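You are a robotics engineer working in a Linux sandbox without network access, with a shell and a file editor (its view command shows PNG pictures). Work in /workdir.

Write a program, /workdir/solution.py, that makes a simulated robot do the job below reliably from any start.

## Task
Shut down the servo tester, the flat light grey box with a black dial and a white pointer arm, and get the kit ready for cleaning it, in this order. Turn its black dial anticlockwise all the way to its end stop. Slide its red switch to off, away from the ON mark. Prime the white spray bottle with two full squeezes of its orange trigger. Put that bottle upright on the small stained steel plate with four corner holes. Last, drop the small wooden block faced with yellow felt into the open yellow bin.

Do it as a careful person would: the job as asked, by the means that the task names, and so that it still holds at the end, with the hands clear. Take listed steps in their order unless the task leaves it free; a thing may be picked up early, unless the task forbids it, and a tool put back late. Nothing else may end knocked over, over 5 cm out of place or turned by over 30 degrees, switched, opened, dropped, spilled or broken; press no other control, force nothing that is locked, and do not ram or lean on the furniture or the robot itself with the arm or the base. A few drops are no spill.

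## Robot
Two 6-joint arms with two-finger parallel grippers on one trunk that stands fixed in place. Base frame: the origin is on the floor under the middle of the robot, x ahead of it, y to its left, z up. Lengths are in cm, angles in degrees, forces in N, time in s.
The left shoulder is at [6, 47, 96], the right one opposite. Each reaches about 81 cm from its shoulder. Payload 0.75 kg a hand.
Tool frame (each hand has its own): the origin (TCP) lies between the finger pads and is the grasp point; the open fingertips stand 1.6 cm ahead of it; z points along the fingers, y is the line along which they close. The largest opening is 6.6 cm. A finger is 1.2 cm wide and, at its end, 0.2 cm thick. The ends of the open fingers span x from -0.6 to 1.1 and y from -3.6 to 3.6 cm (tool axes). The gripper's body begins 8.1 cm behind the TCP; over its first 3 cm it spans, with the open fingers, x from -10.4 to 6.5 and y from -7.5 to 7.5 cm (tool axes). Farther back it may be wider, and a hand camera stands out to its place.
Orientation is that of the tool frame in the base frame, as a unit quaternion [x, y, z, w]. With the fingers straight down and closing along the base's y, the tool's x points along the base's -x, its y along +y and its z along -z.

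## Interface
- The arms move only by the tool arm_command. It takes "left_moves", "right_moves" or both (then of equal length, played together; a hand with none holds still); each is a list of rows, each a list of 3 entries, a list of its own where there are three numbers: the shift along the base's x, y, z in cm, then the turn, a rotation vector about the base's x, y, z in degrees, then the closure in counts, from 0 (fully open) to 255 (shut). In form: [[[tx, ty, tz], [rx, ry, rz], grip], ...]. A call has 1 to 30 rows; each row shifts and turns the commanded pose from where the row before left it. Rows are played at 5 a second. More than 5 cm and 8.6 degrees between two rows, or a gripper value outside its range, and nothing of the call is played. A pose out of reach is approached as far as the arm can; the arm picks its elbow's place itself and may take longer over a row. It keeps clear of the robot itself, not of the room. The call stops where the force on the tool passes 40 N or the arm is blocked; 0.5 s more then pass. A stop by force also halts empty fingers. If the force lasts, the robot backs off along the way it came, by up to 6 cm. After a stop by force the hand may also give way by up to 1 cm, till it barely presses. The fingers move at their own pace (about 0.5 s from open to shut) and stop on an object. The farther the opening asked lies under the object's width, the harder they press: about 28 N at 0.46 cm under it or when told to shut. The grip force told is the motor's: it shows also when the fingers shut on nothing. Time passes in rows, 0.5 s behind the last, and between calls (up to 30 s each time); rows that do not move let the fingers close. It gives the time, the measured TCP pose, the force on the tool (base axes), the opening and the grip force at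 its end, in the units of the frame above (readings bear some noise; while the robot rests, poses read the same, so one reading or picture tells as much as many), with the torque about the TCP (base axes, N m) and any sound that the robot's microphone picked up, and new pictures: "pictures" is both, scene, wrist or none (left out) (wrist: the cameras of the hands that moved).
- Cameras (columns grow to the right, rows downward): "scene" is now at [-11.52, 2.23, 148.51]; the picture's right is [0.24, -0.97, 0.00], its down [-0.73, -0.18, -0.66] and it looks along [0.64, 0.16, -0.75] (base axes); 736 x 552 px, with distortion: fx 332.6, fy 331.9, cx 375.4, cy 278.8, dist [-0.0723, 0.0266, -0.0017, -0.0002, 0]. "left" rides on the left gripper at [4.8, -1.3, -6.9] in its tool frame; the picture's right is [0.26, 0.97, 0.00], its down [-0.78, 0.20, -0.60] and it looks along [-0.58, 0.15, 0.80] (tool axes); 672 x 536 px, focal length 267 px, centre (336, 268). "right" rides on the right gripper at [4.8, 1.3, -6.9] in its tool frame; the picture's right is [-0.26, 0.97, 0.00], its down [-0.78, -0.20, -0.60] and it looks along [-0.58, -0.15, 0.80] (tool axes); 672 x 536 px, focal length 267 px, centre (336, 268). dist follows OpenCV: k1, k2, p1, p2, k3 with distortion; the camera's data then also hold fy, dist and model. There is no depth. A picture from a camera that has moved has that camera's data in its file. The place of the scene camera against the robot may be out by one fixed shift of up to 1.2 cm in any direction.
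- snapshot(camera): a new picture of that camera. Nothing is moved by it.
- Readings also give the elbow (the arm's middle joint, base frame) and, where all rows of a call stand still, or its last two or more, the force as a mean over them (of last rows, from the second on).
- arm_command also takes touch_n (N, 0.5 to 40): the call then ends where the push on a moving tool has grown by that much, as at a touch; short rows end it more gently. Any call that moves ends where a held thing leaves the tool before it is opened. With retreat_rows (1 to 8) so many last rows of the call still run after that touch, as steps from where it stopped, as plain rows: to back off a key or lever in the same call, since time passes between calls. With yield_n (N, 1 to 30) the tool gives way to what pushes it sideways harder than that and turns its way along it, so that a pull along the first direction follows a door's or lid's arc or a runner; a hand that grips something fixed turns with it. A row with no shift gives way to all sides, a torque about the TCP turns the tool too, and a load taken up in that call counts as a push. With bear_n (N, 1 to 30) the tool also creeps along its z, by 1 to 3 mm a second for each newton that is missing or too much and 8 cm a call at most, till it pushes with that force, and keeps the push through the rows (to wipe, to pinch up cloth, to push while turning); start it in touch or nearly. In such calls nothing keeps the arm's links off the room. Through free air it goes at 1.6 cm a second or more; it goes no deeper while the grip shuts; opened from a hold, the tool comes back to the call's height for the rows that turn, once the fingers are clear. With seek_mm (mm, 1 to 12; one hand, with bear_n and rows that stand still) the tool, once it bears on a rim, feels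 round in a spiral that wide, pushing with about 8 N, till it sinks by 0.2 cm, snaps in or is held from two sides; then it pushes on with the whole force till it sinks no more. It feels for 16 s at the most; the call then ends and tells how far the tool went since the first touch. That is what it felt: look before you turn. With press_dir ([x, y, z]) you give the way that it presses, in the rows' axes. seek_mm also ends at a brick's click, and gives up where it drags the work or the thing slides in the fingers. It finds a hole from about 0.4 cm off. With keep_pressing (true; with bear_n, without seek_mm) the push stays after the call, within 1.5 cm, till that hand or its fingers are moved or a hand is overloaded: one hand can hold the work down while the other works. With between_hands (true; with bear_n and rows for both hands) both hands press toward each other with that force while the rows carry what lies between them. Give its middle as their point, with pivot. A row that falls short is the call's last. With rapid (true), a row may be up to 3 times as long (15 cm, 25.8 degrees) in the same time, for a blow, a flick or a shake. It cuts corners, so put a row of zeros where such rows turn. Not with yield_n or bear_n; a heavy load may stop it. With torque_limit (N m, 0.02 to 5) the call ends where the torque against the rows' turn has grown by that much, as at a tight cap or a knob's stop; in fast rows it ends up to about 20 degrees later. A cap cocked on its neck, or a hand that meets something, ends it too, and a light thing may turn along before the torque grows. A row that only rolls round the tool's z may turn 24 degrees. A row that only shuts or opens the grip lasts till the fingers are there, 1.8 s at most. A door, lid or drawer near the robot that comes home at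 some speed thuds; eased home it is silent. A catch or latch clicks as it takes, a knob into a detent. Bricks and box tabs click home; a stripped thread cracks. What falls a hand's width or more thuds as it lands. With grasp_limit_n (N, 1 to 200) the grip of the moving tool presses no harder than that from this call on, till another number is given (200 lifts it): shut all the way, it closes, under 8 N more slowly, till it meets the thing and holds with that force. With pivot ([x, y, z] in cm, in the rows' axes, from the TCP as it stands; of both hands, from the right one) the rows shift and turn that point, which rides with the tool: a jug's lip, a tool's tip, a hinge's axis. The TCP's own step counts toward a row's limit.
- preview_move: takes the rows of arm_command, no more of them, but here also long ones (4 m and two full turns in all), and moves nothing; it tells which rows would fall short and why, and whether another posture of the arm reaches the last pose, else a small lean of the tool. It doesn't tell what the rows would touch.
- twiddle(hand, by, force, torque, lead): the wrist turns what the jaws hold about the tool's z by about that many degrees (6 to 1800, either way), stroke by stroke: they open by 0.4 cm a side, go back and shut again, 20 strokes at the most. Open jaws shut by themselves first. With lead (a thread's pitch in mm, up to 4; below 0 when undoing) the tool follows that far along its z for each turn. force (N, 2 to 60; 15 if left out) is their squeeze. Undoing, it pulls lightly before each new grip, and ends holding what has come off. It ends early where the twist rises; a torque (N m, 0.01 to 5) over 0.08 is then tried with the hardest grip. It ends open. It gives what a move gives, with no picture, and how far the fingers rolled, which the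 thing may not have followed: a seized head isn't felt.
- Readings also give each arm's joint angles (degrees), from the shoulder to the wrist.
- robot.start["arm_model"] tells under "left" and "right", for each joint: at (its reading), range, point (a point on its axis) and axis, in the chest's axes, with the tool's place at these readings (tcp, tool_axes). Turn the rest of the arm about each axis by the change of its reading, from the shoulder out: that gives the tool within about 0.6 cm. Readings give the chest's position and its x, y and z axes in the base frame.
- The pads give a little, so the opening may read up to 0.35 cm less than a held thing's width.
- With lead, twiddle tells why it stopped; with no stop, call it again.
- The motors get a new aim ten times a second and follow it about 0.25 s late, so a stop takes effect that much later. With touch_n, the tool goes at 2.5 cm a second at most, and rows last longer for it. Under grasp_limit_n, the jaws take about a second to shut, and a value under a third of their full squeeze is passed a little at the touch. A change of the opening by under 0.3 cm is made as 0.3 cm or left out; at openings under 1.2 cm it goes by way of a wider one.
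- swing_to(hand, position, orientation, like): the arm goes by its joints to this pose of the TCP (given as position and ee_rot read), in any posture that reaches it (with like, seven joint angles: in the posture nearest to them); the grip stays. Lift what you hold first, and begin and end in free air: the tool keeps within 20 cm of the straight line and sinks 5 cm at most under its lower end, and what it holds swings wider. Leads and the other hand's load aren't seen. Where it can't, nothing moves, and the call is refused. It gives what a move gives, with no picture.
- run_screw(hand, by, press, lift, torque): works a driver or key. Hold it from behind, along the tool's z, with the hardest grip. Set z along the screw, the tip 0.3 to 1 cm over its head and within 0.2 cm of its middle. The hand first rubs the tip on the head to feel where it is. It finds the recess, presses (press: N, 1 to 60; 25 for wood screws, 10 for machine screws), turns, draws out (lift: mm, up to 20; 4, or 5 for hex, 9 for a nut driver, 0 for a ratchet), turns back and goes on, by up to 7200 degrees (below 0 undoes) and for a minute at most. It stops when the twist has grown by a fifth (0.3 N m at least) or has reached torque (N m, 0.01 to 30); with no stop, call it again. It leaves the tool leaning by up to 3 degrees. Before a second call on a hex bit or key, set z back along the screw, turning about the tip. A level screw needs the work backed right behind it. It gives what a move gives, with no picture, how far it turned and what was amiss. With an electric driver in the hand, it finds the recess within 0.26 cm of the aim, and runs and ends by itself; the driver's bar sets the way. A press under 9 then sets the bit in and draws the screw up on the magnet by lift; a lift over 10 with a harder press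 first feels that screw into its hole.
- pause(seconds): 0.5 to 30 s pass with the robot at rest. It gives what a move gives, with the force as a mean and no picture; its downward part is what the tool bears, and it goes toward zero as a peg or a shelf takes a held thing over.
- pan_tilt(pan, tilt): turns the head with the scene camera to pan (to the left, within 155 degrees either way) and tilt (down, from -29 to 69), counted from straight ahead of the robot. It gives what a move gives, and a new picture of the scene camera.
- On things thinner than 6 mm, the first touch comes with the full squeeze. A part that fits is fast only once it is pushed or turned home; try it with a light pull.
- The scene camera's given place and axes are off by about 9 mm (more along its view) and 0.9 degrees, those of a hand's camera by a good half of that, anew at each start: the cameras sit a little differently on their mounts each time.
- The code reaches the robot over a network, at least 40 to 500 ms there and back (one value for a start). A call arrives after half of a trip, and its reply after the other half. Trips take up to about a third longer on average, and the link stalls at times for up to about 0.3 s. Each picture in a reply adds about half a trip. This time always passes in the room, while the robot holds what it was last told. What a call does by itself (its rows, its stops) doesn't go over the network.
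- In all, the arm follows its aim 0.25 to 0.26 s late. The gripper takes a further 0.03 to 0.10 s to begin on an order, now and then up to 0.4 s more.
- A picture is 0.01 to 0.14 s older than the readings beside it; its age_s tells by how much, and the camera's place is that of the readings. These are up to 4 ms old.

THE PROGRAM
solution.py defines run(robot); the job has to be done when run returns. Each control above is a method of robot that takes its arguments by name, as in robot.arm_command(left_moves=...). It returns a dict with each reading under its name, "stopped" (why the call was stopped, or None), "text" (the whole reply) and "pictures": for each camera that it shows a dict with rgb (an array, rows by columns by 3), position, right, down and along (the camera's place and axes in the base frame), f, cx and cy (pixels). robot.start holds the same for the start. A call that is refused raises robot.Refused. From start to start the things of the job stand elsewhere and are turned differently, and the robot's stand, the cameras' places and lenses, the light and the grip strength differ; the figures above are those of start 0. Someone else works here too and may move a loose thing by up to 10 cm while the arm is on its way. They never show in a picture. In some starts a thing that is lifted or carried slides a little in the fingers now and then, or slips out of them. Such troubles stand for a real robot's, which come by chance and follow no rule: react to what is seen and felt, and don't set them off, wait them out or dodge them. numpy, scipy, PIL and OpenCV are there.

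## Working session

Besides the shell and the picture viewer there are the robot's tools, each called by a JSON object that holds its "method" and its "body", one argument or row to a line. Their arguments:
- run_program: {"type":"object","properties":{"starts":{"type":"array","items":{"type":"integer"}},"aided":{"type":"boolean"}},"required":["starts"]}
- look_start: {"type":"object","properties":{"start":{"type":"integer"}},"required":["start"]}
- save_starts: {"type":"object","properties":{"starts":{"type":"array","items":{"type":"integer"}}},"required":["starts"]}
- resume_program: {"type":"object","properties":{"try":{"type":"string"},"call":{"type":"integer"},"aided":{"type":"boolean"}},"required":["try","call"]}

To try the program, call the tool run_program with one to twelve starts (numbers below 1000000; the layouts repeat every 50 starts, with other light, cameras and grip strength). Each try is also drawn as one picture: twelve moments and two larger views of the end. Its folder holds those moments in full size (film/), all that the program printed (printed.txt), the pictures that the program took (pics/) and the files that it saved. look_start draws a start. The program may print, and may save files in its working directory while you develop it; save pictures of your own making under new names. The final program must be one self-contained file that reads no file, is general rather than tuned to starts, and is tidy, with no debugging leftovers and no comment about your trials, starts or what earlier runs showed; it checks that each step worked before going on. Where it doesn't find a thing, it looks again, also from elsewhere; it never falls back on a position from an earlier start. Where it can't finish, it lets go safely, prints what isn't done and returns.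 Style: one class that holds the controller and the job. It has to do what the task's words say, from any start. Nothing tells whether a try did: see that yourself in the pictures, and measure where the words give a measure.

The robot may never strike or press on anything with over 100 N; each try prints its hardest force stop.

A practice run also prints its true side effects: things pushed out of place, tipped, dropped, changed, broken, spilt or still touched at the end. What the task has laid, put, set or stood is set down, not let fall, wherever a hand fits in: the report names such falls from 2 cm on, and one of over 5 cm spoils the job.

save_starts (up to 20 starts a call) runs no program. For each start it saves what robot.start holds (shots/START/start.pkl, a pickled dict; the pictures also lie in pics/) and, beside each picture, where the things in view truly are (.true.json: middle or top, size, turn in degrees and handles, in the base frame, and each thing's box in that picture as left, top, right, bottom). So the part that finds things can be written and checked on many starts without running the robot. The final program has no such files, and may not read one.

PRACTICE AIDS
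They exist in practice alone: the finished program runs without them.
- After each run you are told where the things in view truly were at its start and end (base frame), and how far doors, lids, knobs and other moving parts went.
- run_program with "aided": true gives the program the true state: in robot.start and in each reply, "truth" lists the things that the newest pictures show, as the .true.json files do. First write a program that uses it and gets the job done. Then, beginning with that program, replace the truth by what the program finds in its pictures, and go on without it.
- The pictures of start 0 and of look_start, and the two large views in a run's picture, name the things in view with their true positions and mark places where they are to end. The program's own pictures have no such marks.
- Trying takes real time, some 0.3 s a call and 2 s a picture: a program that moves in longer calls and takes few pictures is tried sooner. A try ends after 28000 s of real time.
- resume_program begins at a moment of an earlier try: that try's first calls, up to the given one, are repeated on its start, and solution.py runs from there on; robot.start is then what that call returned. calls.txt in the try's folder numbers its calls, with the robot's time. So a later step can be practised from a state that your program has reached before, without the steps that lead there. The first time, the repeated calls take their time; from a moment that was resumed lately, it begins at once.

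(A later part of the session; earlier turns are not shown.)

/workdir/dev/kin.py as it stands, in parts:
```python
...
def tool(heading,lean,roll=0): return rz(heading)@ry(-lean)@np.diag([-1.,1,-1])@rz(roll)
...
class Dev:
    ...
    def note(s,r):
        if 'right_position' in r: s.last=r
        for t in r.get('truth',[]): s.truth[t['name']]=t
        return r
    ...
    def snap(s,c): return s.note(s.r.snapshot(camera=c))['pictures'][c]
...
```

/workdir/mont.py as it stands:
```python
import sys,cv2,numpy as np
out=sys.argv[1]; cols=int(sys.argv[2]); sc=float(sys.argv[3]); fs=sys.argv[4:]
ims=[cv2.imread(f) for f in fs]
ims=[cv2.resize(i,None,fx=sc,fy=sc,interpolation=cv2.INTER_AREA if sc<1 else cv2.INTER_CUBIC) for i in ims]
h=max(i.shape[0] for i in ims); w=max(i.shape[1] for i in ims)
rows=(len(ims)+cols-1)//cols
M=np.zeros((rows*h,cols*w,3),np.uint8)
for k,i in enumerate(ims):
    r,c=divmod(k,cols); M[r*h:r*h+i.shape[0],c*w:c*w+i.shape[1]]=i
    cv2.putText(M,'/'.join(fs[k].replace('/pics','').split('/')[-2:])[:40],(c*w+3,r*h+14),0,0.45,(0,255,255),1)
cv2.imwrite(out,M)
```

```bash
cd /workdir; cat src/b_arm.py; cat dev/lib.py; cat dev/t_search.py
```

```text
# ---------------------------------------------------------------- arms

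JOINT_LOW = np.array([-175, -104, 2, -175, -105, -175])
JOINT_HIGH = np.array([175, 70, 178, 175, 126, 175])
UPPER_ARM, FOREARM, HAND = np.array([6, 0, 30]), 30, 20
OPEN_GAP = 6.6


def shoulder(hand):
    return np.array([6, -47 * hand.side, 96])


def links(hand, joints):
    """Poses of the elbow and of the tool."""
    swing, lift, bend, roll, pitch, spin = joints
    s = hand.side
    elbow = shift(shoulder(hand)) @ turn('z', s * swing) @ turn('y', lift) @ shift(UPPER_ARM)
    wrist = elbow @ turn('y', bend - 90) @ shift(FOREARM) @ turn('x', s * roll) @ turn('y', pitch)
    return elbow, wrist @ turn('x', s * spin) @ shift(HAND) @ turn('y', 90)


def solve(hand, pose, flip):
    """Joint angles for a tool pose, with the wrist pitched to the side that flip (1 or -1) gives.

    A pose out of reach gives the stretched arm.
    """
    wrist = pose[:3, 3] - HAND * pose[:3, 2] - shoulder(hand)
    span, upper = norm(wrist), norm(UPPER_ARM)
    rise = np.degrees(np.arcsin(wrist[2] / span))
    above, below = (np.degrees(np.arccos(np.clip((a * a + span * span - b * b) / (2 * a * span), -1, 1)))
                    for a, b in ((upper, FOREARM), (FOREARM, upper)))
    lift = bearing(UPPER_ARM[::2]) - rise - above
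    m = (turn('z', bearing(wrist)) @ turn('y', below - rise)).T @ pose @ turn('y', -90)
    pitch = flip * np.degrees(np.arccos(np.clip(m[0, 0], -1, 1)))
    roll, spin = bearing(flip * np.array([-m[2, 0], m[1, 0]])), bearing(flip * m[0, [2, 1]])
    s = hand.side
    return np.array([s * bearing(wrist), lift, 90 - rise + below - lift, s * roll, pitch, s * spin])


def wrist_radius(joints):
    lift, slope = np.radians([joints[1], joints[1] + joints[2]])
    return UPPER_ARM[0] * np.cos(lift) + UPPER_ARM[2] * np.sin(lift) + FOREARM * np.sin(slope)


def strain(joints):
    """How near the posture is to the end of a joint or of the reach, or to a singularity: 1 is too near."""
    room = min((joints - JOINT_LOW).min(), (JOINT_HIGH - joints).min())
    return max(0, (30 - room) / 25, (70 - joints[2]) / 42, (30 - abs(joints[4])) / 22,
               (20 - wrist_radius(joints)) / 12)


def friction_band(joints):
    """How far each joint trails its command while it moves."""
    return np.array([0.17, 0.45 + 0.014 * wrist_radius(joints), 0.42, 0.12, 0.2, 0.15])


def sag(joints):
    """How far each joint's command lies off it to bear the arm's weight."""
    return np.array([0, -0.032 * (wrist_radius(joints) - 7), -0.4, 0, 0, 0])


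def camera_mount(s):
    pose = shift(4.8, 1.3 * s, -6.9)
    axes = [[-0.2555 * s, 0.9668, 0], [-0.7756, -0.205 * s, -0.597], [-0.5772, -0.1525 * s, 0.8022]]
    pose[:3, :3] = Rotation.from_matrix(np.transpose(axes)).as_matrix()
    return pose


# Balls (x, y, z, radius) in the tool frame that cover the gripper and, last, its open fingers.
GRIPPER_BALLS = np.array(
    [(x, y, -9.3, 1.9) for x in (-1.1, 1.1) for y in (-5.9, -3, 0, 3, 5.9)]
    + [(4.6, 0, -8.6, 2.3), (-5, 0, -11, 2.8), (-8, 0, -11, 2.8), (0, 0, -14, 4), (0, 0, -19, 4.2)]
    + [(0, side * y, z, r) for side in (-1, 1) for y, z, r in ((5, -5.5, 2.3), (4.4, -2.2, 1.6), (3.5, 0.7, 1))])
FINGER_BALLS = 6


def arm_balls(hand, joints):
    """Balls that cover forearm, gripper and fingers, in this order."""
    elbow, tool = links(hand, joints)
    forearm = np.linspace(elbow[:3, 3], tool[:3, 3] - HAND * tool[:3, 2], 7)[:-1]
    return np.vstack([np.c_[forearm, np.full(6, 4)],
                      np.c_[apply(tool, GRIPPER_BALLS[:, :3]), GRIPPER_BALLS[:, 3]]])


def distance_to(thing, balls):
    """Least distance between a thing and the balls."""
    local = apply(inv(thing.pose), balls[:, :3])
    return min(((local @ part.planes[:, :3].T + part.planes[:, 3]).max(1) - balls[:, 3]).min()
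               for part in thing.parts)
import sys,json,pickle,glob,os,time
import numpy as np, cv2
np.set_printoptions(linewidth=200,suppress=True,precision=2)
def source(*names):
    return '\n\n'.join(open(f'/workdir/src/{n}.py').read() for n in names)
def pic(path):
    j=json.load(open(path.replace('.png','.json'))); j['rgb']=cv2.imread(path)[...,::-1].copy(); return j
def truth(s):
    th={}
    for c in ['left','right','scene']:
        for t in json.load(open(f'/workdir/shots/{s}/pics/000_{c}.true.json'))['things']: th[t['name']]=t
    return th
NAMES=dict(tester='servo tester',bottle='flux remover bottle',plate='steel plate',block='felt block',bin='parts bin')
def true_pose(G,th,name):
    shift,turn=G['shift'],G['turn']
    if name=='tester' and 'servo tester' not in th:
        c=th['servo dial']['centre']; return shift(c[0]+.6,c[1]-3.9,90)
    t=th[NAMES[name]]; T=shift(t['centre'][0],t['centre'][1],90)
    if name=='tester': return T@turn('z',t['yaw']+90)
    if name=='bottle': return T@turn('z',t['yaw']+180)@shift(-.8)
    return T@turn('z',t['yaw'])
def draw(G,parts,view,placed,size=300,pad=10):
    P,N,W=G['outline'](parts,view,placed,700); uv=G['project'](view,G['apply'](placed,P)); h,w=view.log.shape[:2]
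    uv=uv[(uv>0).all(1)&(uv<[w,h]).all(1)]
    rgb=(np.exp(view.log)-15).clip(0,255); rgb[view.hidden>0]=rgb[view.hidden>0]*[1,1,.5]+[0,0,60]; rgb=rgb.astype('u1')
    if len(uv)<2: uv=np.array([[0,0],[w,h]])
    l,t=np.maximum(uv.min(0)-pad,0).astype(int); r,b=np.minimum(uv.max(0)+pad,[w,h]).astype(int); S=size/max(r-l,b-t)
    im=cv2.resize(rgb[t:b,l:r,::-1],None,fx=S,fy=S,interpolation=cv2.INTER_CUBIC)
    for p in uv: cv2.circle(im,tuple(((p-[l,t]+.5)*S).astype(int).tolist()),0,(0,255,0),-1)
    return im
def label(im,text):
    cv2.putText(im,text,(2,12),0,.42,(0,0,0),3); cv2.putText(im,text,(2,12),0,.42,(0,255,255),1); return im
def sheet(ims,out,cols):
    h=max(i.shape[0] for i in ims); w=max(i.shape[1] for i in ims); M=np.zeros((((len(ims)+cols-1)//cols)*h,cols*w,3),'u1')
    for k,i in enumerate(ims): M[k//cols*h:k//cols*h+i.shape[0],k%cols*w:k%cols*w+i.shape[1]]=i
    cv2.imwrite(out,M)
import sys; sys.path.insert(0,'/workdir/dev')
from lib import *
exec(source('a_base','b_arm')); G=globals(); rng=np.random.default_rng(0)
models=dict(bottle=bottle_model(),tester=tester_model(),block=block_model(),bin=bin_model(),plate=plate_model())
for s in map(int,sys.argv[1:]):
    th=truth(s); st=pickle.load(open(f'shots/{s}/start.pkl','rb')); v=view_of(st['pictures']['scene']); out='%2d'%s; t0=time.time()
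    for h,sd in (('left',-1),('right',1)):
        B=arm_balls(Record(side=sd),np.delete(st[h+'_joint angles'],2)); X=apply(inv(v.pose),B[:,:3])
        for u,x,b in zip(project(v,X),X,B): cv2.circle(v.hidden,tuple(u.astype(int).tolist()),int((b[3]+1)*v.focus[0]/x[2]),1,-1)
    maps=likeness(v)
    for n,parts in models.items():
        fits=search(parts,v,maps,[],rng); f=fits[0]
        try: T=true_pose(G,th,n)
        except KeyError: T=np.eye(4)
        def ok(f): return norm(f.pose[:2,3]-T[:2,3])<5 and abs(wrap(bearing(f.pose[:2,0])-bearing(T[:2,0]),360 if n in('bottle','tester') else 180))<12
        bad=max([g.merit for g in fits if not ok(g)]+[0])
        out+=' | %s %s %.2f*%.2f=%.2f (%.2f) s%.1f'%(n[:3],'  ' if ok(f) else 'XX',f.score,f.colour,f.merit,bad,f.seen)
        if f.merit>.1: hide(v,parts,inv(v.pose)@f.pose,1)
    print(out,'%.1f'%(time.time()-t0),flush=True)
```

```bash
cd /workdir; cat dev/kin.py; cat solution.py
```

```text
import numpy as np
from scipy.spatial.transform import Rotation as Ro
def rx(a): return Ro.from_euler('x',a,degrees=True).as_matrix()
def ry(a): return Ro.from_euler('y',a,degrees=True).as_matrix()
def rz(a): return Ro.from_euler('z',a,degrees=True).as_matrix()
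C=np.array([[0,0,1.],[0,1,0],[-1,0,0]])
SH={'left':np.array([6,47,96.]),'right':np.array([6,-47,96.])}
SG={'left':-1,'right':1}
LO=np.array([-175,-104,2,-175,-105,-175.]);HI=np.array([175,70,178,175,126,175.])
def tool(heading,lean,roll=0): return rz(heading)@ry(-lean)@np.diag([-1.,1,-1])@rz(roll)
def fk(h,q):
    s=SG[h]; A=rz(s*q[0]); e=SH[h]+A@ry(q[1])@[6,0,30]; F=A@ry(q[1]+q[2]-90); w=e+F@[30,0,0]
    R=F@rx(s*q[3])@ry(q[4])@rx(s*q[5])@C
    return w+20*R[:,2],R,e,w
def ik(h,p,R,flip=False):
    s=SG[h]; w=np.asarray(p)-20*R[:,2]-SH[h]; psi=np.degrees(np.arctan2(w[1],w[0])); r=np.hypot(w[0],w[1]); d=np.linalg.norm(w); L1=np.hypot(6,30)
    if d>L1+30: return None
    a=np.degrees(np.arccos((L1**2+d*d-900)/(2*L1*d))); b=np.degrees(np.arccos((900+d*d-L1**2)/(60*d))); el=np.degrees(np.arctan2(w[2],r))
    q2=90-(el+a)-np.degrees(np.arctan2(6,30)); q4=90-(el-b)-q2
    M=(rz(psi)@ry(q2+q4-90)).T@R@C.T
    a,b,c=Ro.from_matrix(M).as_euler('XYX',degrees=True)
    if flip: a,b,c=(a+360)%360-180,-b,(c+360)%360-180
    return np.array([s*psi,q2,q4,s*a,b,s*c])
def margin(q): return -99 if q is None else min((q-LO).min(),(HI-q).min())
class Dev:
    def __init__(s,robot): s.r=robot; s.last=robot.start; s.grip={'left':0,'right':0}; s.truth={}; s.note(robot.start)
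    def note(s,r):
        if 'right_position' in r: s.last=r
        for t in r.get('truth',[]): s.truth[t['name']]=t
        return r
    def pose(s,h): return np.array(s.last[h+'_position']),Ro.from_quat(s.last[h+'_ee_rot']).as_matrix()
    def q(s,h): return np.delete(s.last[h+'_joint angles'],2)
    def show(s,h,tag=''):
        r=s.last; print(tag,r['time'],r['stopped'],r[h+'_position'],r[h+'_ee_rot'],'F',r[h+'_force'],'T',r[h+'_torque'],'gap',r[h+'_finger_gap'],r[h+'_gripper_force'],s.q(h),flush=True)
    def rows(s,h,rows,**k):
        for i in range(0,len(rows),30):
            r=s.note(s.r.arm_command(**{h+'_moves':rows[i:i+30]},**k))
            if r['stopped']: break
        return r
    def line(s,h,p,R=None,v=3.,w=6.,**k):
        p0,R0=s.pose(h); d=np.asarray(p)-p0; rv=np.zeros(3) if R is None else Ro.from_matrix(R@R0.T).as_rotvec(degrees=True)
        n=int(max(1,np.ceil(np.linalg.norm(d)/v),np.ceil(np.linalg.norm(rv)/w)))
        return s.rows(h,[[(d/n).tolist(),(rv/n).tolist(),s.grip[h]]]*n,**k)
    def joint(s,h,p,R,**k):
        q0=s.q(h); c=[q for q in (ik(h,p,R),ik(h,p,R,True)) if margin(q)>0]
        if not c: print('unreachable',p,ik(h,p,R)); return None
        q1=min(c,key=lambda q:abs(q-q0).max())
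        for n in range(1,200):
            P=[fk(h,q0+(q1-q0)*i/n)[:2] for i in range(n+1)]
            rows=[[(b[0]-a[0]).tolist(),Ro.from_matrix(b[1]@a[1].T).as_rotvec(degrees=True).tolist(),s.grip[h]] for a,b in zip(P,P[1:])]
            if max(np.linalg.norm(r[0]) for r in rows)<4 and max(np.linalg.norm(r[1]) for r in rows)<7.5 and abs(q1-q0).max()/n<10: break
        return s.rows(h,rows,**k)
    def close(s,h,g,**k):
        s.grip[h]=g; return s.rows(h,[[[0,0,0],[0,0,0],g]],**k)
    def snap(s,c): return s.note(s.r.snapshot(camera=c))['pictures'][c]
def _swing(D,h,p,R):
    q=ik(h,p,R); D.note(D.r.swing_to(hand=h,position=list(p),orientation=Ro.from_matrix(R).as_quat().tolist(),like=np.insert(q,2,0).tolist()))
def _settle(D,h,p,R,n=3):
    for i in range(n):
        D.line(h,p,R)
        if np.linalg.norm(D.pose(h)[0]-p)<.12: break
def _tell(D,tag,*names):
    D.snap('scene')
    for n in names:
        t=D.truth[n]; print('   ',tag,n,t['centre'],{k:t[k] for k in ('now','yaw','tilt') if k in t},flush=True)
Dev.swing=_swing; Dev.settle=_settle; Dev.tell=_tell
def counts(gap): return int(np.clip((6.59-gap)/0.0258,0,255))
import sys,pickle; sys.path.insert(0,'/workdir/dev')
from kin import *
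def run(robot):
    D=Dev(robot); h='left'
    D.swing('right',[25,-55,112],tool(0,30)); D.swing(h,[25,50,112],tool(0,30)); D.snap('scene')
    T={k:(np.array(D.truth[k]['centre']),D.truth[k]['yaw']) for k in ('felt block','parts bin','steel plate','flux remover bottle')}
    for k in ('parts bin','felt block'):
        c=T[k][0]
        for hd,ln,d in ((-20,10,14),(-60,0,10),(20,0,10),(-30,30,8),(-90,0,7)):
            R=tool(hd,ln); D.swing(h,c-d*R[:,2]+[0,0,2],R); D.snap(h); print(k,hd,ln,d)
    c,y=T['felt block']; hd=(y+45+90)%180-90-45; R=tool(hd,0)
    D.swing(h,c+[0,0,7],R); D.settle(h,c+[0,0,5],R); D.snap(h); D.settle(h,c+[0,0,1.5],R); D.snap(h)
    D.close(h,255,grasp_limit_n=20); D.show(h,'block'); D.snap(h); D.line(h,c+[0,0,10],R); D.show(h,'lifted'); D.snap(h); D.tell('lifted','felt block')
    c,y=T['parts bin']; hd=(y+45+90)%180-90-45; R=tool(hd,0)
    D.joint(h,c+[0,0,12],R); D.snap(h); D.settle(h,c+[0,0,8],R); D.snap(h); D.settle(h,c+[0,0,3.5],R); D.snap(h); D.show(h,'in bin'); D.tell('in','felt block','parts bin')
    D.close(h,counts(5.4)); print(D.last['text'][-50:]); D.snap(h); D.line(h,c+[0,0,12],R); D.snap(h); D.tell('out','felt block','parts bin')
    D.close(h,0); D.swing(h,[25,50,112],tool(0,30)); D.snap('scene')
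    h='right'; c,y=T['flux remover bottle']; n=rz(y+180)[:,0]; axis=np.array([*c[:2],90])-0.8*n
    R=tool(45,80); p=axis+[0,0,14.8]
    D.swing(h,p-10*R[:,2]+[0,0,1],R); D.settle(h,p-6*R[:,2],R); D.snap(h); D.settle(h,p,R); D.snap(h)
    D.close(h,255,grasp_limit_n=200); D.show(h,'neck'); D.snap(h); D.tell('neck','flux remover bottle')
    D.line(h,p+[0,0,3]); D.show(h,'lift'); D.snap(h); D.tell('lift','flux remover bottle')
    D.note(robot.pause(seconds=3)); D.tell('wait','flux remover bottle')
    c=T['steel plate'][0]; p=np.array([*c[:2],90+14.8+2.5]); D.settle(h,p,R); D.snap(h); D.show(h,'over'); D.tell('over','flux remover bottle')
    for i in range(8):
        D.rows(h,[[[0,0,-.5],[0,0,0],255]]); D.show(h,'down'); D.tell('down','flux remover bottle')
    D.close(h,0); D.tell('open','flux remover bottle'); D.line(h,D.pose(h)[0]-8*R[:,2]); D.snap(h); D.tell('out','flux remover bottle','steel plate')
```

View /workdir/start0/pics/000_scene.png

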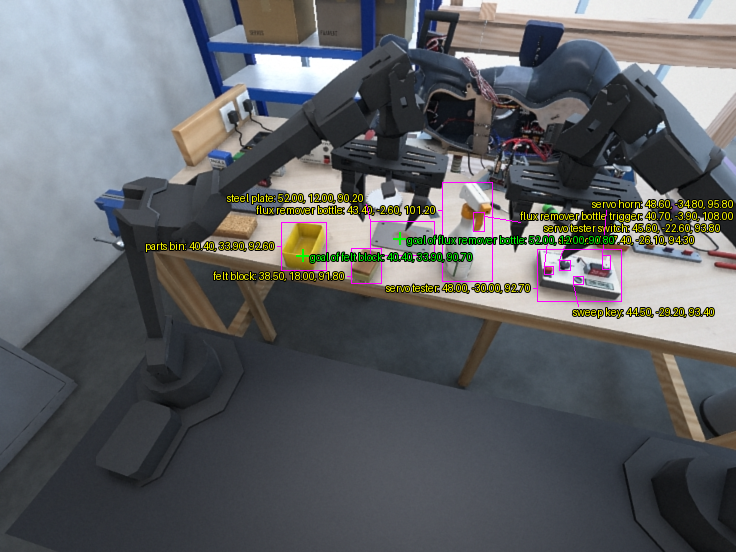

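```bash
cd /workdir; cat shots/0/pics/000_scene.true.json | head -c 5000; echo; cat tab.py; python tab.py 2>/dev/null | head -40
```

```text
{"time_s": 0.0, "things": [{"name": "servo dial", "centre": [47.4, -26.1, 94.3], "handles": [[47.4, -26.1, 94.6]], "moves": "turns", "axis": [0.0, 0.0, -1.0], "pivot": [47.4, -26.1, 93.2], "now": 80.0, "shut_open": [0.0, 120.0], "box": [559, 260, 570, 270]}, {"name": "servo tester switch", "centre": [45.6, -22.6, 93.8], "handles": [[45.6, -22.6, 93.9]], "moves": "slides", "axis": [1.0, 0.0, 0.0], "now": 1.0, "shut_open": [0.0, 1.0], "box": [544, 266, 553, 274]}, {"name": "flux remover bottle trigger", "centre": [40.7, -3.9, 108.0], "handles": [[40.0, -4.2, 107.5]], "moves": "turns", "axis": [0.43, -0.9, 0.0], "pivot": [41.0, -3.7, 110.3], "now": -0.0, "shut_open": [0.0, 20.0], "box": [473, 212, 484, 231]}, {"name": "flux remover bottle", "centre": [43.4, -2.6, 101.2], "size": [9.9, 5.2, 22.5], "yaw": 25.0, "tilt": 0, "foot_top_z": [90.0, 112.5], "box": [442, 182, 492, 281]}, {"name": "steel plate", "centre": [52.0, 12.0, 90.2], "size": [14.7, 9.7, 0.5], "yaw": -90.0, "tilt": 0, "foot_top_z": [90.0, 90.5], "box": [370, 221, 434, 255]}, {"name": "felt block", "centre": [38.5, 18.0, 91.8], "size": [7.0, 4.5, 3.7], "yaw": -8.0, "tilt": 0, "foot_top_z": [90.0, 93.7], "box": [351, 248, 381, 283]}, {"name": "parts bin", "centre": [40.4, 33.9, 92.6], "size": [11.2, 7.2, 5.2], "yaw": -176.0, "tilt": 0, "foot_top_z": [90.0, 95.2], "box": [281, 222, 326, 270]}, {"name": "sweep key", "centre": [44.5, -29.2, 93.4], "handles": [[44.5, -29.2, 93.5]], "moves": "slides", "axis": [0.0, 0.0, -1.0], "now": -0.0, "shut_open": [0.0, 0.2], "box": [573, 276, 583, 284]}, {"name": "servo tester", "centre": [48.0, -30.0, 92.7], "size": [17.0, 10.0, 5.4], "yaw":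 -90.0, "tilt": 0, "foot_top_z": [90.0, 95.4], "box": [537, 249, 621, 301]}, {"name": "servo horn", "centre": [48.6, -34.8, 95.8], "moves": "turns", "axis": [0.0, 0.0, -1.0], "pivot": [47.8, -34.5, 95.4], "now": 20.1, "shut_open": [-70.0, 70.0], "box": [602, 255, 610, 269]}]}
import json,pickle,glob
for s in range(50):
    try: st=pickle.load(open(f'shots/{s}/start.pkl','rb'))
    except: continue
    th={}
    for c in ['left','right','scene']:
        for t in json.load(open(f'shots/{s}/pics/000_{c}.true.json'))['things']: th[t['name']]=t
    def f(n):
        t=th.get(n)
        if not t: return '      --      '
        return '%5.1f %5.1f %4s'%(t['centre'][0],t['centre'][1],int(t.get('yaw',t.get('now',0))))
    print('%2d'%s,'dial',f('servo dial'),'T',th.get('servo tester',{}).get('yaw'),'bot',f('flux remover bottle'),'pl',f('steel plate'),'blk',f('felt block'),'bin',f('parts bin'),'L',[round(x) for x in st['left_position']],'R',[round(x) for x in st['right_position']])
 0 dial  47.4 -26.1   80 T -90.0 bot  43.4  -2.6   25 pl  52.0  12.0  -90 blk  38.5  18.0   -8 bin  40.4  33.9 -176 L [27, 11, 117] R [27, -12, 117]
 1 dial  37.4 -36.1   80 T -90.0 bot  29.1 -25.4  171 pl  45.8  -5.0   95 blk  38.3  14.2 -174 bin  34.0  26.5 -126 L [30, 47, 116] R [30, -32, 117]
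 2 dial  52.4 -41.1   80 T -90.0 bot  56.9 -28.7  -61 pl  57.0  -3.0  -90 blk  45.6   0.6   73 bin  55.8  21.4  -28 L [30, 47, 116] R [27, -23, 117]
 3 dial  42.4 -31.1   80 T -90.0 bot  38.7  -9.5 -121 pl  47.0   7.0  -90 blk  36.6   8.6  -15 bin  35.6  25.2   98 L [30, 47, 116] R [28, -21, 117]
 4 dial  37.4 -36.1   80 T -90.0 bot  39.6 -17.2  -32 pl  41.7   0.0  -89 blk  30.4   8.7  -29 bin  31.3  25.2  130 L [30, 47, 116] R [30, -29, 117]
 5 dial  62.4 -26.1   80 T None bot  62.2 -14.4   97 pl  67.0  12.0  -90 blk  56.6   1.4   55 bin  64.1  32.5  -56 L [30, 47, 116] R [24, -67, 116]
 6 dial  52.4 -31.1   80 T None bot  51.4 -12.1  139 pl  57.0   3.7 -100 blk  43.3  19.7   69 bin  62.4  30.4   -7 L [30, 47, 116] R [23, -68, 116]
 7 dial  42.4 -31.1   80 T -90.0 bot  48.7 -15.8  -44 pl  43.1   0.7   35 blk  34.0  16.6  -35 bin  47.3  27.5 -144 L [30, 47, 116] R [31, -18, 117]
 8 dial  42.4 -31.1   80 T -90.0 bot  47.3  -9.1  -90 pl  46.1   5.9  -77 blk  34.0   7.3  -83 bin  37.2  32.4  -72 L [30, 47, 116] R [30, -19, 117]
 9 dial  57.4 -26.1   80 T None bot  56.2  -6.4  173 pl  59.5  14.4  -90 blk  50.7  20.6   96 bin  55.5  35.4   24 L [30, 47, 117] R [25, -66, 116]
10 dial  57.4 -26.1   80 T None bot  49.6  -2.5   49 pl  62.6  16.4  -81 blk  50.8  20.1 -148 bin  66.0  37.6  -32 L [27, 11, 117] R [26, -65, 116]
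11 dial  47.4 -36.1   80 T -90.0 bot  55.8 -14.6  171 pl  52.0   2.0  -90 blk  41.8   7.4  138 bin  39.5  22.5  117 L [30, 47, 116] R [27, -23, 117]
12 dial  42.4 -31.1   80 T -90.0 bot  32.7 -17.8  -88 pl  47.0   7.0  -90 blk  37.1  -4.8  122 bin  37.5  22.0  -37 L [30, 47, 120] R [27, -23, 120]
13 dial  57.4 -21.1   80 T None bot  53.4  -3.8 -116 pl  62.0  17.0  -90 blk  51.7   9.9 -178 bin  61.4  39.7   35 L [27, 11, 117] R [26, -65, 116]
14 dial  37.4 -36.1   80 T -90.0 bot  47.2 -11.2  175 pl  42.0   2.0  -90 blk  30.5   5.7  -19 bin  40.8  24.2   83 L [30, 47, 116] R [28, -22, 117]
15 dial  52.4 -31.1   80 T -90.0 bot  47.0 -18.6   93 pl  55.8   5.1  -81 blk  43.5  -1.3  112 bin  45.0  24.0   26 L [30, 47, 116] R [30, -19, 117]
16 dial  57.4 -26.1   80 T -90.0 bot  56.8 -13.5  160 pl  63.2   6.8    4 blk  48.4   0.9 -135 bin  59.6  39.7 -133 L [30, 47, 117] R [26, -12, 117]
17 dial  57.4 -26.1   80 T None bot  47.5   3.7   92 pl  61.1   1.8  123 blk  50.6  15.4   -7 bin  52.4  34.2 -123 L [30, 47, 116] R [25, -66, 116]
18 dial  47.4 -26.1   80 T -90.0 bot  51.3 -10.9  120 pl  52.0  12.0  -90 blk  38.7  17.4   70 bin  50.6  27.4   80 L [30, 47, 116] R [30, -20, 117]
19 dial  52.4 -21.1   80 T -90.0 bot  42.6   7.0  -97 pl  57.4   5.3  -79 blk  43.8  23.4   24 bin  46.8  36.6   56 L [26, 12, 117] R [27, -11, 117]
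20 dial  42.4 -31.1   80 T -90.0 bot  39.4 -13.9   80 pl  48.5   4.4   93 blk  41.5  17.1   38 bin  35.3  32.0 -160 L [30, 47, 116] R [29, -21, 117]
21 dial  47.4 -36.1   80 T -90.0 bot  54.7 -20.0  156 pl  48.4  -4.7   27 blk  39.5  14.8  104 bin  48.5  27.0 -157 L [30, 47, 119] R [27, -23, 119]
22 dial  57.4 -26.1   80 T None bot  59.8  -0.8    1 pl  62.0  12.0  -90 blk  49.4  12.1   91 bin  54.1  35.2   46 L [28, 9, 117] R [25, -66, 116]
23 dial  62.4 -31.1   80 T -90.0 bot  64.5 -11.5  -29 pl  67.0   7.0  -90 blk  52.8  13.4 -178 bin  61.4  34.1   62 L [30, 47, 116] R [29, -20, 117]
24 dial  62.4 -31.1   80 T None bot  69.4 -11.7  102 pl  65.4   4.3  -90 blk  55.3   0.3   89 bin  58.8  30.2  146 L [30, 47, 116] R [23, -68, 116]
25 dial  57.4 -26.1   80 T -90.0 bot  51.9  -2.4 -159 pl  62.0  12.0  -90 blk  52.0  17.1  128 bin  61.1  32.9   11 L [30, 47, 116] R [31, -18, 117]
26 dial  47.4 -26.1   80 T -90.0 bot  51.1  -7.6 -136 pl  52.0  12.0  -90 blk  40.9  16.4  153 bin  47.6  30.5  105 L [30, 47, 116] R [27, -11, 117]
27 dial  42.4 -31.1   80 T -90.0 bot  51.8 -14.0  -33 pl  47.8  12.0   82 blk  32.6  10.6  -60 bin  41.8  32.2 -111 L [28, 9, 116] R [26, -13, 117]
28 dial  47.4 -26.1   80 T None bot  58.3  -5.9  -17 pl  52.0  12.0  -90 blk  40.7   9.8  168 bin  42.7  26.4  -21 L [27, 11, 117] R [24, -67, 116]
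29 dial  57.4 -31.1   80 T -90.0 bot  54.8 -19.5  161 pl  61.7   5.9  -99 blk  47.7  15.9  -85 bin  61.6  22.4  -17 L [30, 47, 116] R [30, -19, 117]
```

```bash
cd /workdir; cat > solution.py <<'EOF'
import sys,json; sys.path.insert(0,'/workdir/dev')
from kin import *
def run(robot):
    D=Dev(robot)
    D.swing('right',[28,-52,116],tool(0,15)); D.swing('left',[28,52,116],tool(0,15)); D.snap('scene')
    D.note(robot.pan_tilt(pan=0,tilt=42))
    D.note(robot.pan_tilt(pan=-20,tilt=52))
    json.dump(D.truth,open('truth.json','w'))
EOF
```

```text
(no output)
```

{"method": "run_program", "body": {
  "starts": [1,2,5,6,16,24],
  "aided": true
}}

```text
start 1: the program ran to its end; ended at 6 s after 5 calls; force stops 0; side effects: none; picture: runs/010_start1/film.png
truly, at the start (base frame, cm): servo dial middle [37.4, -36.1, 94.3], turned to 80.0 degrees (shut 0.0, open 120.0); servo tester switch middle [35.6, -32.6, 93.8], slid to 1.0 (shut 0.0, open 1.0); flux remover bottle trigger middle [32.2, -25.9, 108.0], turned to -0.0 degrees (shut 0.0, open 20.0); flux remover bottle middle [29.1, -25.4, 101.2], turned 171.0 degrees; steel plate middle [45.8, -5.0, 90.2], turned 95.0 degrees; felt block middle [38.3, 14.2, 91.8], turned -174.0 degrees; parts bin middle [34.0, 26.5, 92.6], turned -126.0 degrees; sweep key middle [34.5, -39.2, 93.4], slid to -0.0 (shut 0.0, open 0.2); sanding block middle [34.0, 46.0, 91.5], turned -85.0 degrees; servo horn middle [38.6, -44.8, 95.8], turned to 20.1 degrees (shut -70.0, open 70.0); servo tester middle [38.0, -40.0, 92.7], turned -90.0 degrees; vice jaw middle [26.1, 67.0, 97.0], slid to 0.0 (shut 0.0, open 8.0); printed panel middle [47.0, 46.0, 90.6], turned -87.0 degrees; vice screw bar middle [18.6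, 67.0, 94.6], turned to 0.0 degrees (shut 0.0, open 200.0); servo middle [55.7, 48.0, 92.0], turned -96.0 degrees; servo middle [55.7, 55.5, 92.0], turned -88.0 degrees
truly, at the end (base frame, cm): servo dial middle [37.4, -36.1, 94.3], turned to 80.0 degrees (shut 0.0, open 120.0); servo tester switch middle [35.6, -32.6, 93.8], slid to 1.0 (shut 0.0, open 1.0); flux remover bottle trigger middle [32.2, -25.9, 108.0], turned to -0.0 degrees (shut 0.0, open 20.0); flux remover bottle middle [29.1, -25.4, 101.2], turned 171.0 degrees; steel plate middle [45.8, -5.0, 90.2], turned 95.0 degrees; felt block middle [38.3, 14.2, 91.8], turned -174.0 degrees; parts bin middle [34.0, 26.5, 92.6], turned -126.0 degrees; servo horn middle [38.6, -44.8, 95.8], turned to 20.0 degrees (shut -70.0, open 70.0); vice jaw middle [26.1, 67.0, 97.0], slid to 0.0 (shut 0.0, open 8.0); sanding block middle [34.0, 46.0, 91.5], turned -85.0 degrees; sweep key middle [34.5, -39.2, 93.4], slid to -0.0 (shut 0.0, open 0.2); vice screw bar middle [18.6, 67.0, 94.6], turned to 0.0 degrees (shut 0.0, open 200.0); servo tester middle [38.0, -40.0, 92.7], turned -90.0 degrees; printed panel middle [47.0, 46.0, 90.6], turned -87.0 degrees; test key middle [52.9, -51.0, 93.0], slid to -0.0 (shut 0.0, open 0.2); spare fuse middle [53.0, -60.5, 91.8], turned -90.0 degrees
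truly, parts that move: servo dial turns from 0 (shut) to 120 (open) degrees: 80 at the start, 80 to 80 on the way, 80 at the end; servo tester switch slides from 0 (shut) to 10 (open) mm: 10 at the start, 10 to 10 on the way, 10 at the end; flux remover bottle trigger turns from 0 (shut) to 20 (open) degrees: -0 at the start, -0 to -0 on the way, -0 at the end; sweep key slides from 0 (shut) to 2 (open) mm: -0 at the start, -0 to -0 on the way, -0 at the end; servo horn turns from -70 (shut) to 70 (open) degrees: 20.1 at the start, 20 to 20.1 on the way, 20 at the end; vice jaw slides from 0 (shut) to 80 (open) mm: 0 at the start, 0 to 0 on the way, 0 at the end; vice screw bar turns from 0 (shut) to 200 (open) degrees: 0 at the start, 0 to 0 on the way, 0 at the end; test key slides from 0 (shut) to 2 (open) mm: -0 at the start, -0 to -0 on the way, -0 at the end

start 2: the program ran to its end; ended at 8 s after 5 calls; force stops 0; side effects: none; picture: runs/010_start2/film.png
truly, at the start (base frame, cm): servo dial middle [52.4, -41.1, 94.3], turned to 80.0 degrees (shut 0.0, open 120.0); servo tester switch middle [50.6, -37.6, 93.8], slid to 1.0 (shut 0.0, open 1.0); flux remover bottle trigger middle [55.4, -26.0, 108.0], turned to -0.0 degrees (shut 0.0, open 20.0); flux remover bottle middle [56.9, -28.7, 101.2], turned -61.0 degrees; steel plate middle [57.0, -3.0, 90.2], turned -90.0 degrees; felt block middle [45.6, 0.6, 91.8], turned 73.0 degrees; parts bin middle [55.8, 21.4, 92.6], turned -28.0 degrees; vice screw bar middle [33.6, 62.0, 94.6], turned to 0.0 degrees (shut 0.0, open 200.0); vice jaw middle [41.1, 62.0, 97.0], slid to 0.0 (shut 0.0, open 8.0); sanding block middle [49.0, 41.0, 91.5], turned -85.0 degrees; sweep key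 middle [49.5, -44.2, 93.4], slid to -0.0 (shut 0.0, open 0.2); printed panel middle [62.0, 41.0, 90.6], turned -87.0 degrees; servo tester middle [53.0, -45.0, 92.7], turned -90.0 degrees
truly, at the end (base frame, cm): servo dial middle [52.4, -41.1, 94.3], turned to 80.0 degrees (shut 0.0, open 120.0); servo tester switch middle [50.6, -37.6, 93.8], slid to 1.0 (shut 0.0, open 1.0); flux remover bottle trigger middle [55.4, -26.0, 108.0], turned to -0.0 degrees (shut 0.0, open 20.0); flux remover bottle middle [56.9, -28.7, 101.2], turned -61.0 degrees; steel plate middle [57.0, -3.0, 90.2], turned -90.0 degrees; felt block middle [45.6, 0.6, 91.8], turned 73.0 degrees; parts bin middle [55.8, 21.4, 92.6], turned -28.0 degrees; vice screw bar middle [33.6, 62.0, 94.6], turned to 0.0 degrees (shut 0.0, open 200.0); vice jaw middle [41.1, 62.0, 97.0], slid to 0.0 (shut 0.0, open 8.0); sweep key middle [49.5, -44.2, 93.4], slid to -0.0 (shut 0.0, open 0.2); servo horn middle [53.6, -49.8, 95.8], turned to 20.0 degrees (shut -70.0, open 70.0); sanding block middle [49.0, 41.0, 91.5], turned -85.0 degrees; servo tester middle [53.0, -45.0, 92.7], turned -90.0 degrees; printed panel middle [62.0, 41.0, 90.6], turned -87.0 degrees
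truly, parts that move: servo dial turns from 0 (shut) to 120 (open) degrees: 80 at the start, 80 to 80 on the way, 80 at the end; servo tester switch slides from 0 (shut) to 10 (open) mm: 10 at the start, 10 to 10 on the way, 10 at the end; flux remover bottle trigger turns from 0 (shut) to 20 (open) degrees: -0 at the start, -0 to -0 on the way, -0 at the end; vice screw bar turns from 0 (shut) to 200 (open) degrees: 0 at the start, 0 to 0 on the way, 0 at the end; vice jaw slides from 0 (shut) to 80 (open) mm: 0 at the start, 0 to 0 on the way, 0 at the end; sweep key slides from 0 (shut) to 2 (open) mm: -0 at the start, -0 to -0 on the way, -0 at the end; servo horn turns from -70 (shut) to 70 (open) degrees: 20 at the start, 20 to 20 on the way, 20 at the end

start 5: the program ran to its end; ended at 5 s after 5 calls; force stops 0; side effects: none; picture: runs/010_start5/film.png
truly, at the start (base frame, cm): servo dial middle [62.4, -26.1, 94.3], turned to 80.0 degrees (shut 0.0, open 120.0); servo tester switch middle [60.6, -22.6, 93.8], slid to 1.0 (shut 0.0, open 1.0); flux remover bottle trigger middle [62.6, -17.5, 108.0], turned to -0.0 degrees (shut 0.0, open 20.0); flux remover bottle middle [62.2, -14.4, 101.2], turned 97.0 degrees; steel plate middle [67.0, 12.0, 90.2], turned -90.0 degrees; felt block middle [56.6, 1.4, 91.8], turned 55.0 degrees; parts bin middle [64.1, 32.5, 92.6], turned -56.0 degrees; sanding block middle [59.0, 56.0, 91.5], turned -85.0 degrees; vice screw bar middle [43.6, 77.0, 94.6], turned to 0.0 degrees (shut 0.0, open 200.0); vice jaw middle [51.1, 77.0, 97.0], slid to 0.0 (shut 0.0, open 8.0); wire brush middle [56.5, -82.0, 92.0], turned -88.0 degrees
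truly, at the end (base frame, cm): servo dial middle [62.4, -26.1, 94.3], turned to 80.0 degrees (shut 0.0, open 120.0); servo tester switch middle [60.6, -22.6, 93.8], slid to 1.0 (shut 0.0, open 1.0); flux remover bottle trigger middle [62.6, -17.5, 108.0], turned to -0.0 degrees (shut 0.0, open 20.0); flux remover bottle middle [62.2, -14.4, 101.2], turned 97.0 degrees; steel plate middle [67.0, 12.0, 90.2], turned -90.0 degrees; felt block middle [56.6, 1.4, 91.8], turned 55.0 degrees; parts bin middle [64.1, 32.5, 92.6], turned -56.0 degrees; vice jaw middle [51.1, 77.0, 97.0], slid to 0.0 (shut 0.0, open 8.0); sanding block middle [59.0, 56.0, 91.5], turned -85.0 degrees; servo horn middle [63.6, -34.8, 95.8], turned to 20.0 degrees (shut -70.0, open 70.0); sweep key middle [59.5, -29.2, 93.4], slid to -0.0 (shut 0.0, open 0.2)
truly, parts that move: servo dial turns from 0 (shut) to 120 (open) degrees: 80 at the start, 80 to 80 on the way, 80 at the end; servo tester switch slides from 0 (shut) to 10 (open) mm: 10 at the start, 10 to 10 on the way, 10 at the end; flux remover bottle trigger turns from 0 (shut) to 20 (open) degrees: -0 at the start, -0 to -0 on the way, -0 at the end; vice screw bar turns from 0 (shut) to 200 (open) degrees: 0 at the start, 0 to 0 on the way, 0 at the end; vice jaw slides from 0 (shut) to 80 (open) mm: 0 at the start, 0 to 0 on the way, 0 at the end; servo horn turns from -70 (shut) to 70 (open) degrees: 20 at the start, 20 to 20 on the way, 20 at the end; sweep key slides from 0 (shut) to 2 (open) mm: -0 at the start, -0 to -0 on the way, -0 at the end

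start 6: the program ran to its end; ended at 6 s after 5 calls; force stops 0; side effects: none; picture: runs/010_start6/film.png
truly, at the start (base frame, cm): servo dial middle [52.4, -31.1, 94.3], turned to 80.0 degrees (shut 0.0, open 120.0); servo tester switch middle [50.6, -27.6, 93.8], slid to 1.0 (shut 0.0, open 1.0); flux remover bottle trigger middle [53.8, -14.1, 108.0], turned to -0.0 degrees (shut 0.0, open 20.0); flux remover bottle middle [51.4, -12.1, 101.2], turned 139.0 degrees; steel plate middle [57.0, 3.7, 90.2], turned -100.0 degrees; felt block middle [43.3, 19.7, 91.8], turned 69.0 degrees; parts bin middle [62.4, 30.4, 92.6], turned -7.0 degrees; sanding block middle [49.0, 51.0, 91.5], turned -85.0 degrees; vice screw bar middle [33.6, 72.0, 94.6], turned to 0.0 degrees (shut 0.0, open 200.0); vice jaw middle [41.1, 72.0, 97.0], slid to 0.0 (shut 0.0, open 8.0); wire brush middle [46.5, -87.0, 92.0], turned -88.0 degrees; printed panel middle [62.0, 51.0, 90.6], turned -87.0 degrees
truly, at the end (base frame, cm): servo dial middle [52.4, -31.1, 94.3], turned to 80.0 degrees (shut 0.0, open 120.0); servo tester switch middle [50.6, -27.6, 93.8], slid to 1.0 (shut 0.0, open 1.0); flux remover bottle trigger middle [53.8, -14.1, 108.0], turned to -0.0 degrees (shut 0.0, open 20.0); flux remover bottle middle [51.4, -12.1, 101.2], turned 139.0 degrees; steel plate middle [57.0, 3.7, 90.2], turned -100.0 degrees; felt block middle [43.3, 19.7, 91.8], turned 69.0 degrees; parts bin middle [62.4, 30.4, 92.6], turned -7.0 degrees; vice screw bar middle [33.6, 72.0, 94.6], turned to 0.0 degrees (shut 0.0, open 200.0); vice jaw middle [41.1, 72.0, 97.0], slid to 0.0 (shut 0.0, open 8.0); sanding block middle [49.0, 51.0, 91.5], turned -85.0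 degrees; servo horn middle [53.6, -39.8, 95.8], turned to 20.0 degrees (shut -70.0, open 70.0); sweep key middle [49.5, -34.2, 93.4], slid to -0.0 (shut 0.0, open 0.2); servo tester middle [53.0, -35.0, 92.7], turned -90.0 degrees; printed panel middle [62.0, 51.0, 90.6], turned -87.0 degrees
truly, parts that move: servo dial turns from 0 (shut) to 120 (open) degrees: 80 at the start, 80 to 80 on the way, 80 at the end; servo tester switch slides from 0 (shut) to 10 (open) mm: 10 at the start, 10 to 10 on the way, 10 at the end; flux remover bottle trigger turns from 0 (shut) to 20 (open) degrees: -0 at the start, -0 to -0 on the way, -0 at the end; vice screw bar turns from 0 (shut) to 200 (open) degrees: 0 at the start, 0 to 0 on the way, 0 at the end; vice jaw slides from 0 (shut) to 80 (open) mm: 0 at the start, 0 to 0 on the way, 0 at the end; servo horn turns from -70 (shut) to 70 (open) degrees: 20 at the start, 20 to 20 on the way, 20 at the end; sweep key slides from 0 (shut) to 2 (open) mm: -0 at the start, -0 to -0 on the way, -0 at the end

start 16: the program ran to its end; ended at 8 s after 5 calls; force stops 0; side effects: none; picture: runs/010_start16/film.png
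truly, at the start (base frame, cm): servo dial middle [57.4, -26.1, 94.3], turned to 80.0 degrees (shut 0.0, open 120.0); servo tester switch middle [55.6, -22.6, 93.8], slid to 1.0 (shut 0.0, open 1.0); flux remover bottle trigger middle [59.7, -14.5, 108.0], turned to -0.0 degrees (shut 0.0, open 20.0); flux remover bottle middle [56.8, -13.5, 101.2], turned 160.0 degrees; steel plate middle [63.2, 6.8, 90.2], turned 4.0 degrees; felt block middle [48.4, 0.9, 91.8], turned -135.0 degrees; parts bin middle [59.6, 39.7, 92.6], turned -133.0 degrees; sanding block middle [54.0, 56.0, 91.5], turned -85.0 degrees; vice screw bar middle [38.6, 77.0, 94.6], turned to 0.0 degrees (shut 0.0, open 200.0); vice jaw middle [46.1, 77.0, 97.0], slid to 0.0 (shut 0.0, open 8.0); sweep key middle [54.5, -29.2, 93.4], slid to -0.0 (shut 0.0, open 0.2); servo tester middle [58.0, -30.0, 92.7], turned -90.0 degrees; servo horn middle [58.6, -34.8, 95.8], turned to 20.1 degrees (shut -70.0, open 70.0)
truly, at the end (base frame, cm): servo dial middle [57.4, -26.1, 94.3], turned to 80.0 degrees (shut 0.0, open 120.0); servo tester switch middle [55.6, -22.6, 93.8], slid to 1.0 (shut 0.0, open 1.0); flux remover bottle trigger middle [59.7, -14.5, 108.0], turned to -0.0 degrees (shut 0.0, open 20.0); flux remover bottle middle [56.8, -13.5, 101.2], turned 160.0 degrees; steel plate middle [63.2, 6.8, 90.2], turned 4.0 degrees; felt block middle [48.4, 0.9, 91.8], turned -135.0 degrees; parts bin middle [59.6, 39.7, 92.6], turned -133.0 degrees; vice screw bar middle [38.6, 77.0, 94.6], turned to 0.0 degrees (shut 0.0, open 200.0); vice jaw middle [46.1, 77.0, 97.0], slid to 0.0 (shut 0.0, open 8.0); sanding block middle [54.0, 56.0, 91.5], turned -85.0 degrees; servo horn middle [58.6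, -34.8, 95.8], turned to 20.0 degrees (shut -70.0, open 70.0); sweep key middle [54.5, -29.2, 93.4], slid to -0.0 (shut 0.0, open 0.2); servo tester middle [58.0, -30.0, 92.7], turned -90.0 degrees
truly, parts that move: servo dial turns from 0 (shut) to 120 (open) degrees: 80 at the start, 80 to 80 on the way, 80 at the end; servo tester switch slides from 0 (shut) to 10 (open) mm: 10 at the start, 10 to 10 on the way, 10 at the end; flux remover bottle trigger turns from 0 (shut) to 20 (open) degrees: -0 at the start, -0 to -0 on the way, -0 at the end; vice screw bar turns from 0 (shut) to 200 (open) degrees: 0 at the start, 0 to 0 on the way, 0 at the end; vice jaw slides from 0 (shut) to 80 (open) mm: 0 at the start, 0 to 0 on the way, 0 at the end; sweep key slides from 0 (shut) to 2 (open) mm: -0 at the start, -0 to -0 on the way, -0 at the end; servo horn turns from -70 (shut) to 70 (open) degrees: 20.1 at the start, 20 to 20.1 on the way, 20 at the end

start 24: the program ran to its end; ended at 6 s after 5 calls; force stops 0; side effects: none; picture: runs/010_start24/film.png
truly, at the start (base frame, cm): servo dial middle [62.4, -31.1, 94.3], turned to 80.0 degrees (shut 0.0, open 120.0); servo tester switch middle [60.6, -27.6, 93.8], slid to 1.0 (shut 0.0, open 1.0); flux remover bottle trigger middle [70.0, -14.7, 108.0], turned to -0.0 degrees (shut 0.0, open 20.0); flux remover bottle middle [69.4, -11.7, 101.2], turned 102.0 degrees; steel plate middle [65.4, 4.3, 90.2], turned -90.0 degrees; felt block middle [55.3, 0.3, 91.8], turned 89.0 degrees; parts bin middle [58.8, 30.2, 92.6], turned 146.0 degrees; vice screw bar middle [43.6, 72.0, 94.6], turned to 0.0 degrees (shut 0.0, open 200.0); vice jaw middle [51.1, 72.0, 97.0], slid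 to 0.0 (shut 0.0, open 8.0); sanding block middle [59.0, 51.0, 91.5], turned -85.0 degrees
truly, at the end (base frame, cm): servo dial middle [62.4, -31.1, 94.3], turned to 80.0 degrees (shut 0.0, open 120.0); servo tester switch middle [60.6, -27.6, 93.8], slid to 1.0 (shut 0.0, open 1.0); flux remover bottle trigger middle [70.0, -14.7, 108.0], turned to -0.0 degrees (shut 0.0, open 20.0); flux remover bottle middle [69.4, -11.7, 101.2], turned 102.0 degrees; steel plate middle [65.4, 4.3, 90.2], turned -90.0 degrees; felt block middle [55.3, 0.3, 91.8], turned 89.0 degrees; parts bin middle [58.8, 30.2, 92.6], turned 146.0 degrees; vice screw bar middle [43.6, 72.0, 94.6], turned to 0.0 degrees (shut 0.0, open 200.0); vice jaw middle [51.1, 72.0, 97.0], slid to 0.0 (shut 0.0, open 8.0); sanding block middle [59.0, 51.0, 91.5], turned -85.0 degrees; sweep key middle [59.5, -34.2, 93.4], slid to -0.0 (shut 0.0, open 0.2); servo horn middle [63.6, -39.8, 95.8], turned to 20.0 degrees (shut -70.0, open 70.0)
truly, parts that move: servo dial turns from 0 (shut) to 120 (open) degrees: 80 at the start, 80 to 80 on the way, 80 at the end; servo tester switch slides from 0 (shut) to 10 (open) mm: 10 at the start, 10 to 10 on the way, 10 at the end; flux remover bottle trigger turns from 0 (shut) to 20 (open) degrees: -0 at the start, -0 to -0 on the way, -0 at the end; vice screw bar turns from 0 (shut) to 200 (open) degrees: 0 at the start, 0 to 0 on the way, 0 at the end; vice jaw slides from 0 (shut) to 80 (open) mm: 0 at the start, 0 to 0 on the way, 0 at the end; servo horn turns from -70 (shut) to 70 (open) degrees: 20 at the start, 20 to 20 on the way, 20 at the end; sweep key slides from 0 (shut) to 2 (open) mm: -0 at the start, -0 to -0 on the way, -0 at the end
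```

```bash
cd /workdir; ls runs/010_start1/pics; rm -f m.png; python mont.py m.png 2 1 runs/010_start1/pics/*002*.png runs/010_start5/pics/*002*.png runs/010_start16/pics/*002*.png runs/010_start24/pics/*002*.png; ls runs/010_start1; grep -h "head pan" runs/010_start1/calls.txt | head
```

```text
000_left.json
000_left.png
000_right.json
000_right.png
000_scene.json
000_scene.png
003_scene.json
003_scene.png
004_scene.json
004_scene.png
005_scene.json
005_scene.png
calls.txt
film
film.png
pics
printed.txt
solution.py
truth.json[ WARN:0@0.009] global loadsave.cpp:275 findDecoder imread_('runs/010_start1/pics/*002*.png'): can't open/read file: check file path/integrity
[ WARN:0@0.009] global loadsave.cpp:275 findDecoder imread_('runs/010_start5/pics/*002*.png'): can't open/read file: check file path/integrity
[ WARN:0@0.009] global loadsave.cpp:275 findDecoder imread_('runs/010_start16/pics/*002*.png'): can't open/read file: check file path/integrity
[ WARN:0@0.009] global loadsave.cpp:275 findDecoder imread_('runs/010_start24/pics/*002*.png'): can't open/read file: check file path/integrity
Traceback (most recent call last):
  File "/workdir/mont.py", line 4, in <module>
    ims=[cv2.resize(i,None,fx=sc,fy=sc,interpolation=cv2.INTER_AREA if sc<1 else cv2.INTER_CUBIC) for i in ims]
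         ~~~~~~~~~~^^^^^^^^^^^^^^^^^^^^^^^^^^^^^^^^^^^^^^^^^^^^^^^^^^^^^^^^^^^^^^^^^^^^^^^^^^^^^^
cv2.error: OpenCV(4.12.0) /io/opencv/modules/imgproc/src/resize.cpp:4208: error: (-215:Assertion failed) !ssize.empty() in function 'resize'
```

```bash
cd /workdir; rm -f m.png; python mont.py m.png 2 1 runs/010_start{1,5,16,24}/pics/004_scene.png
```

```text
(no output)
```

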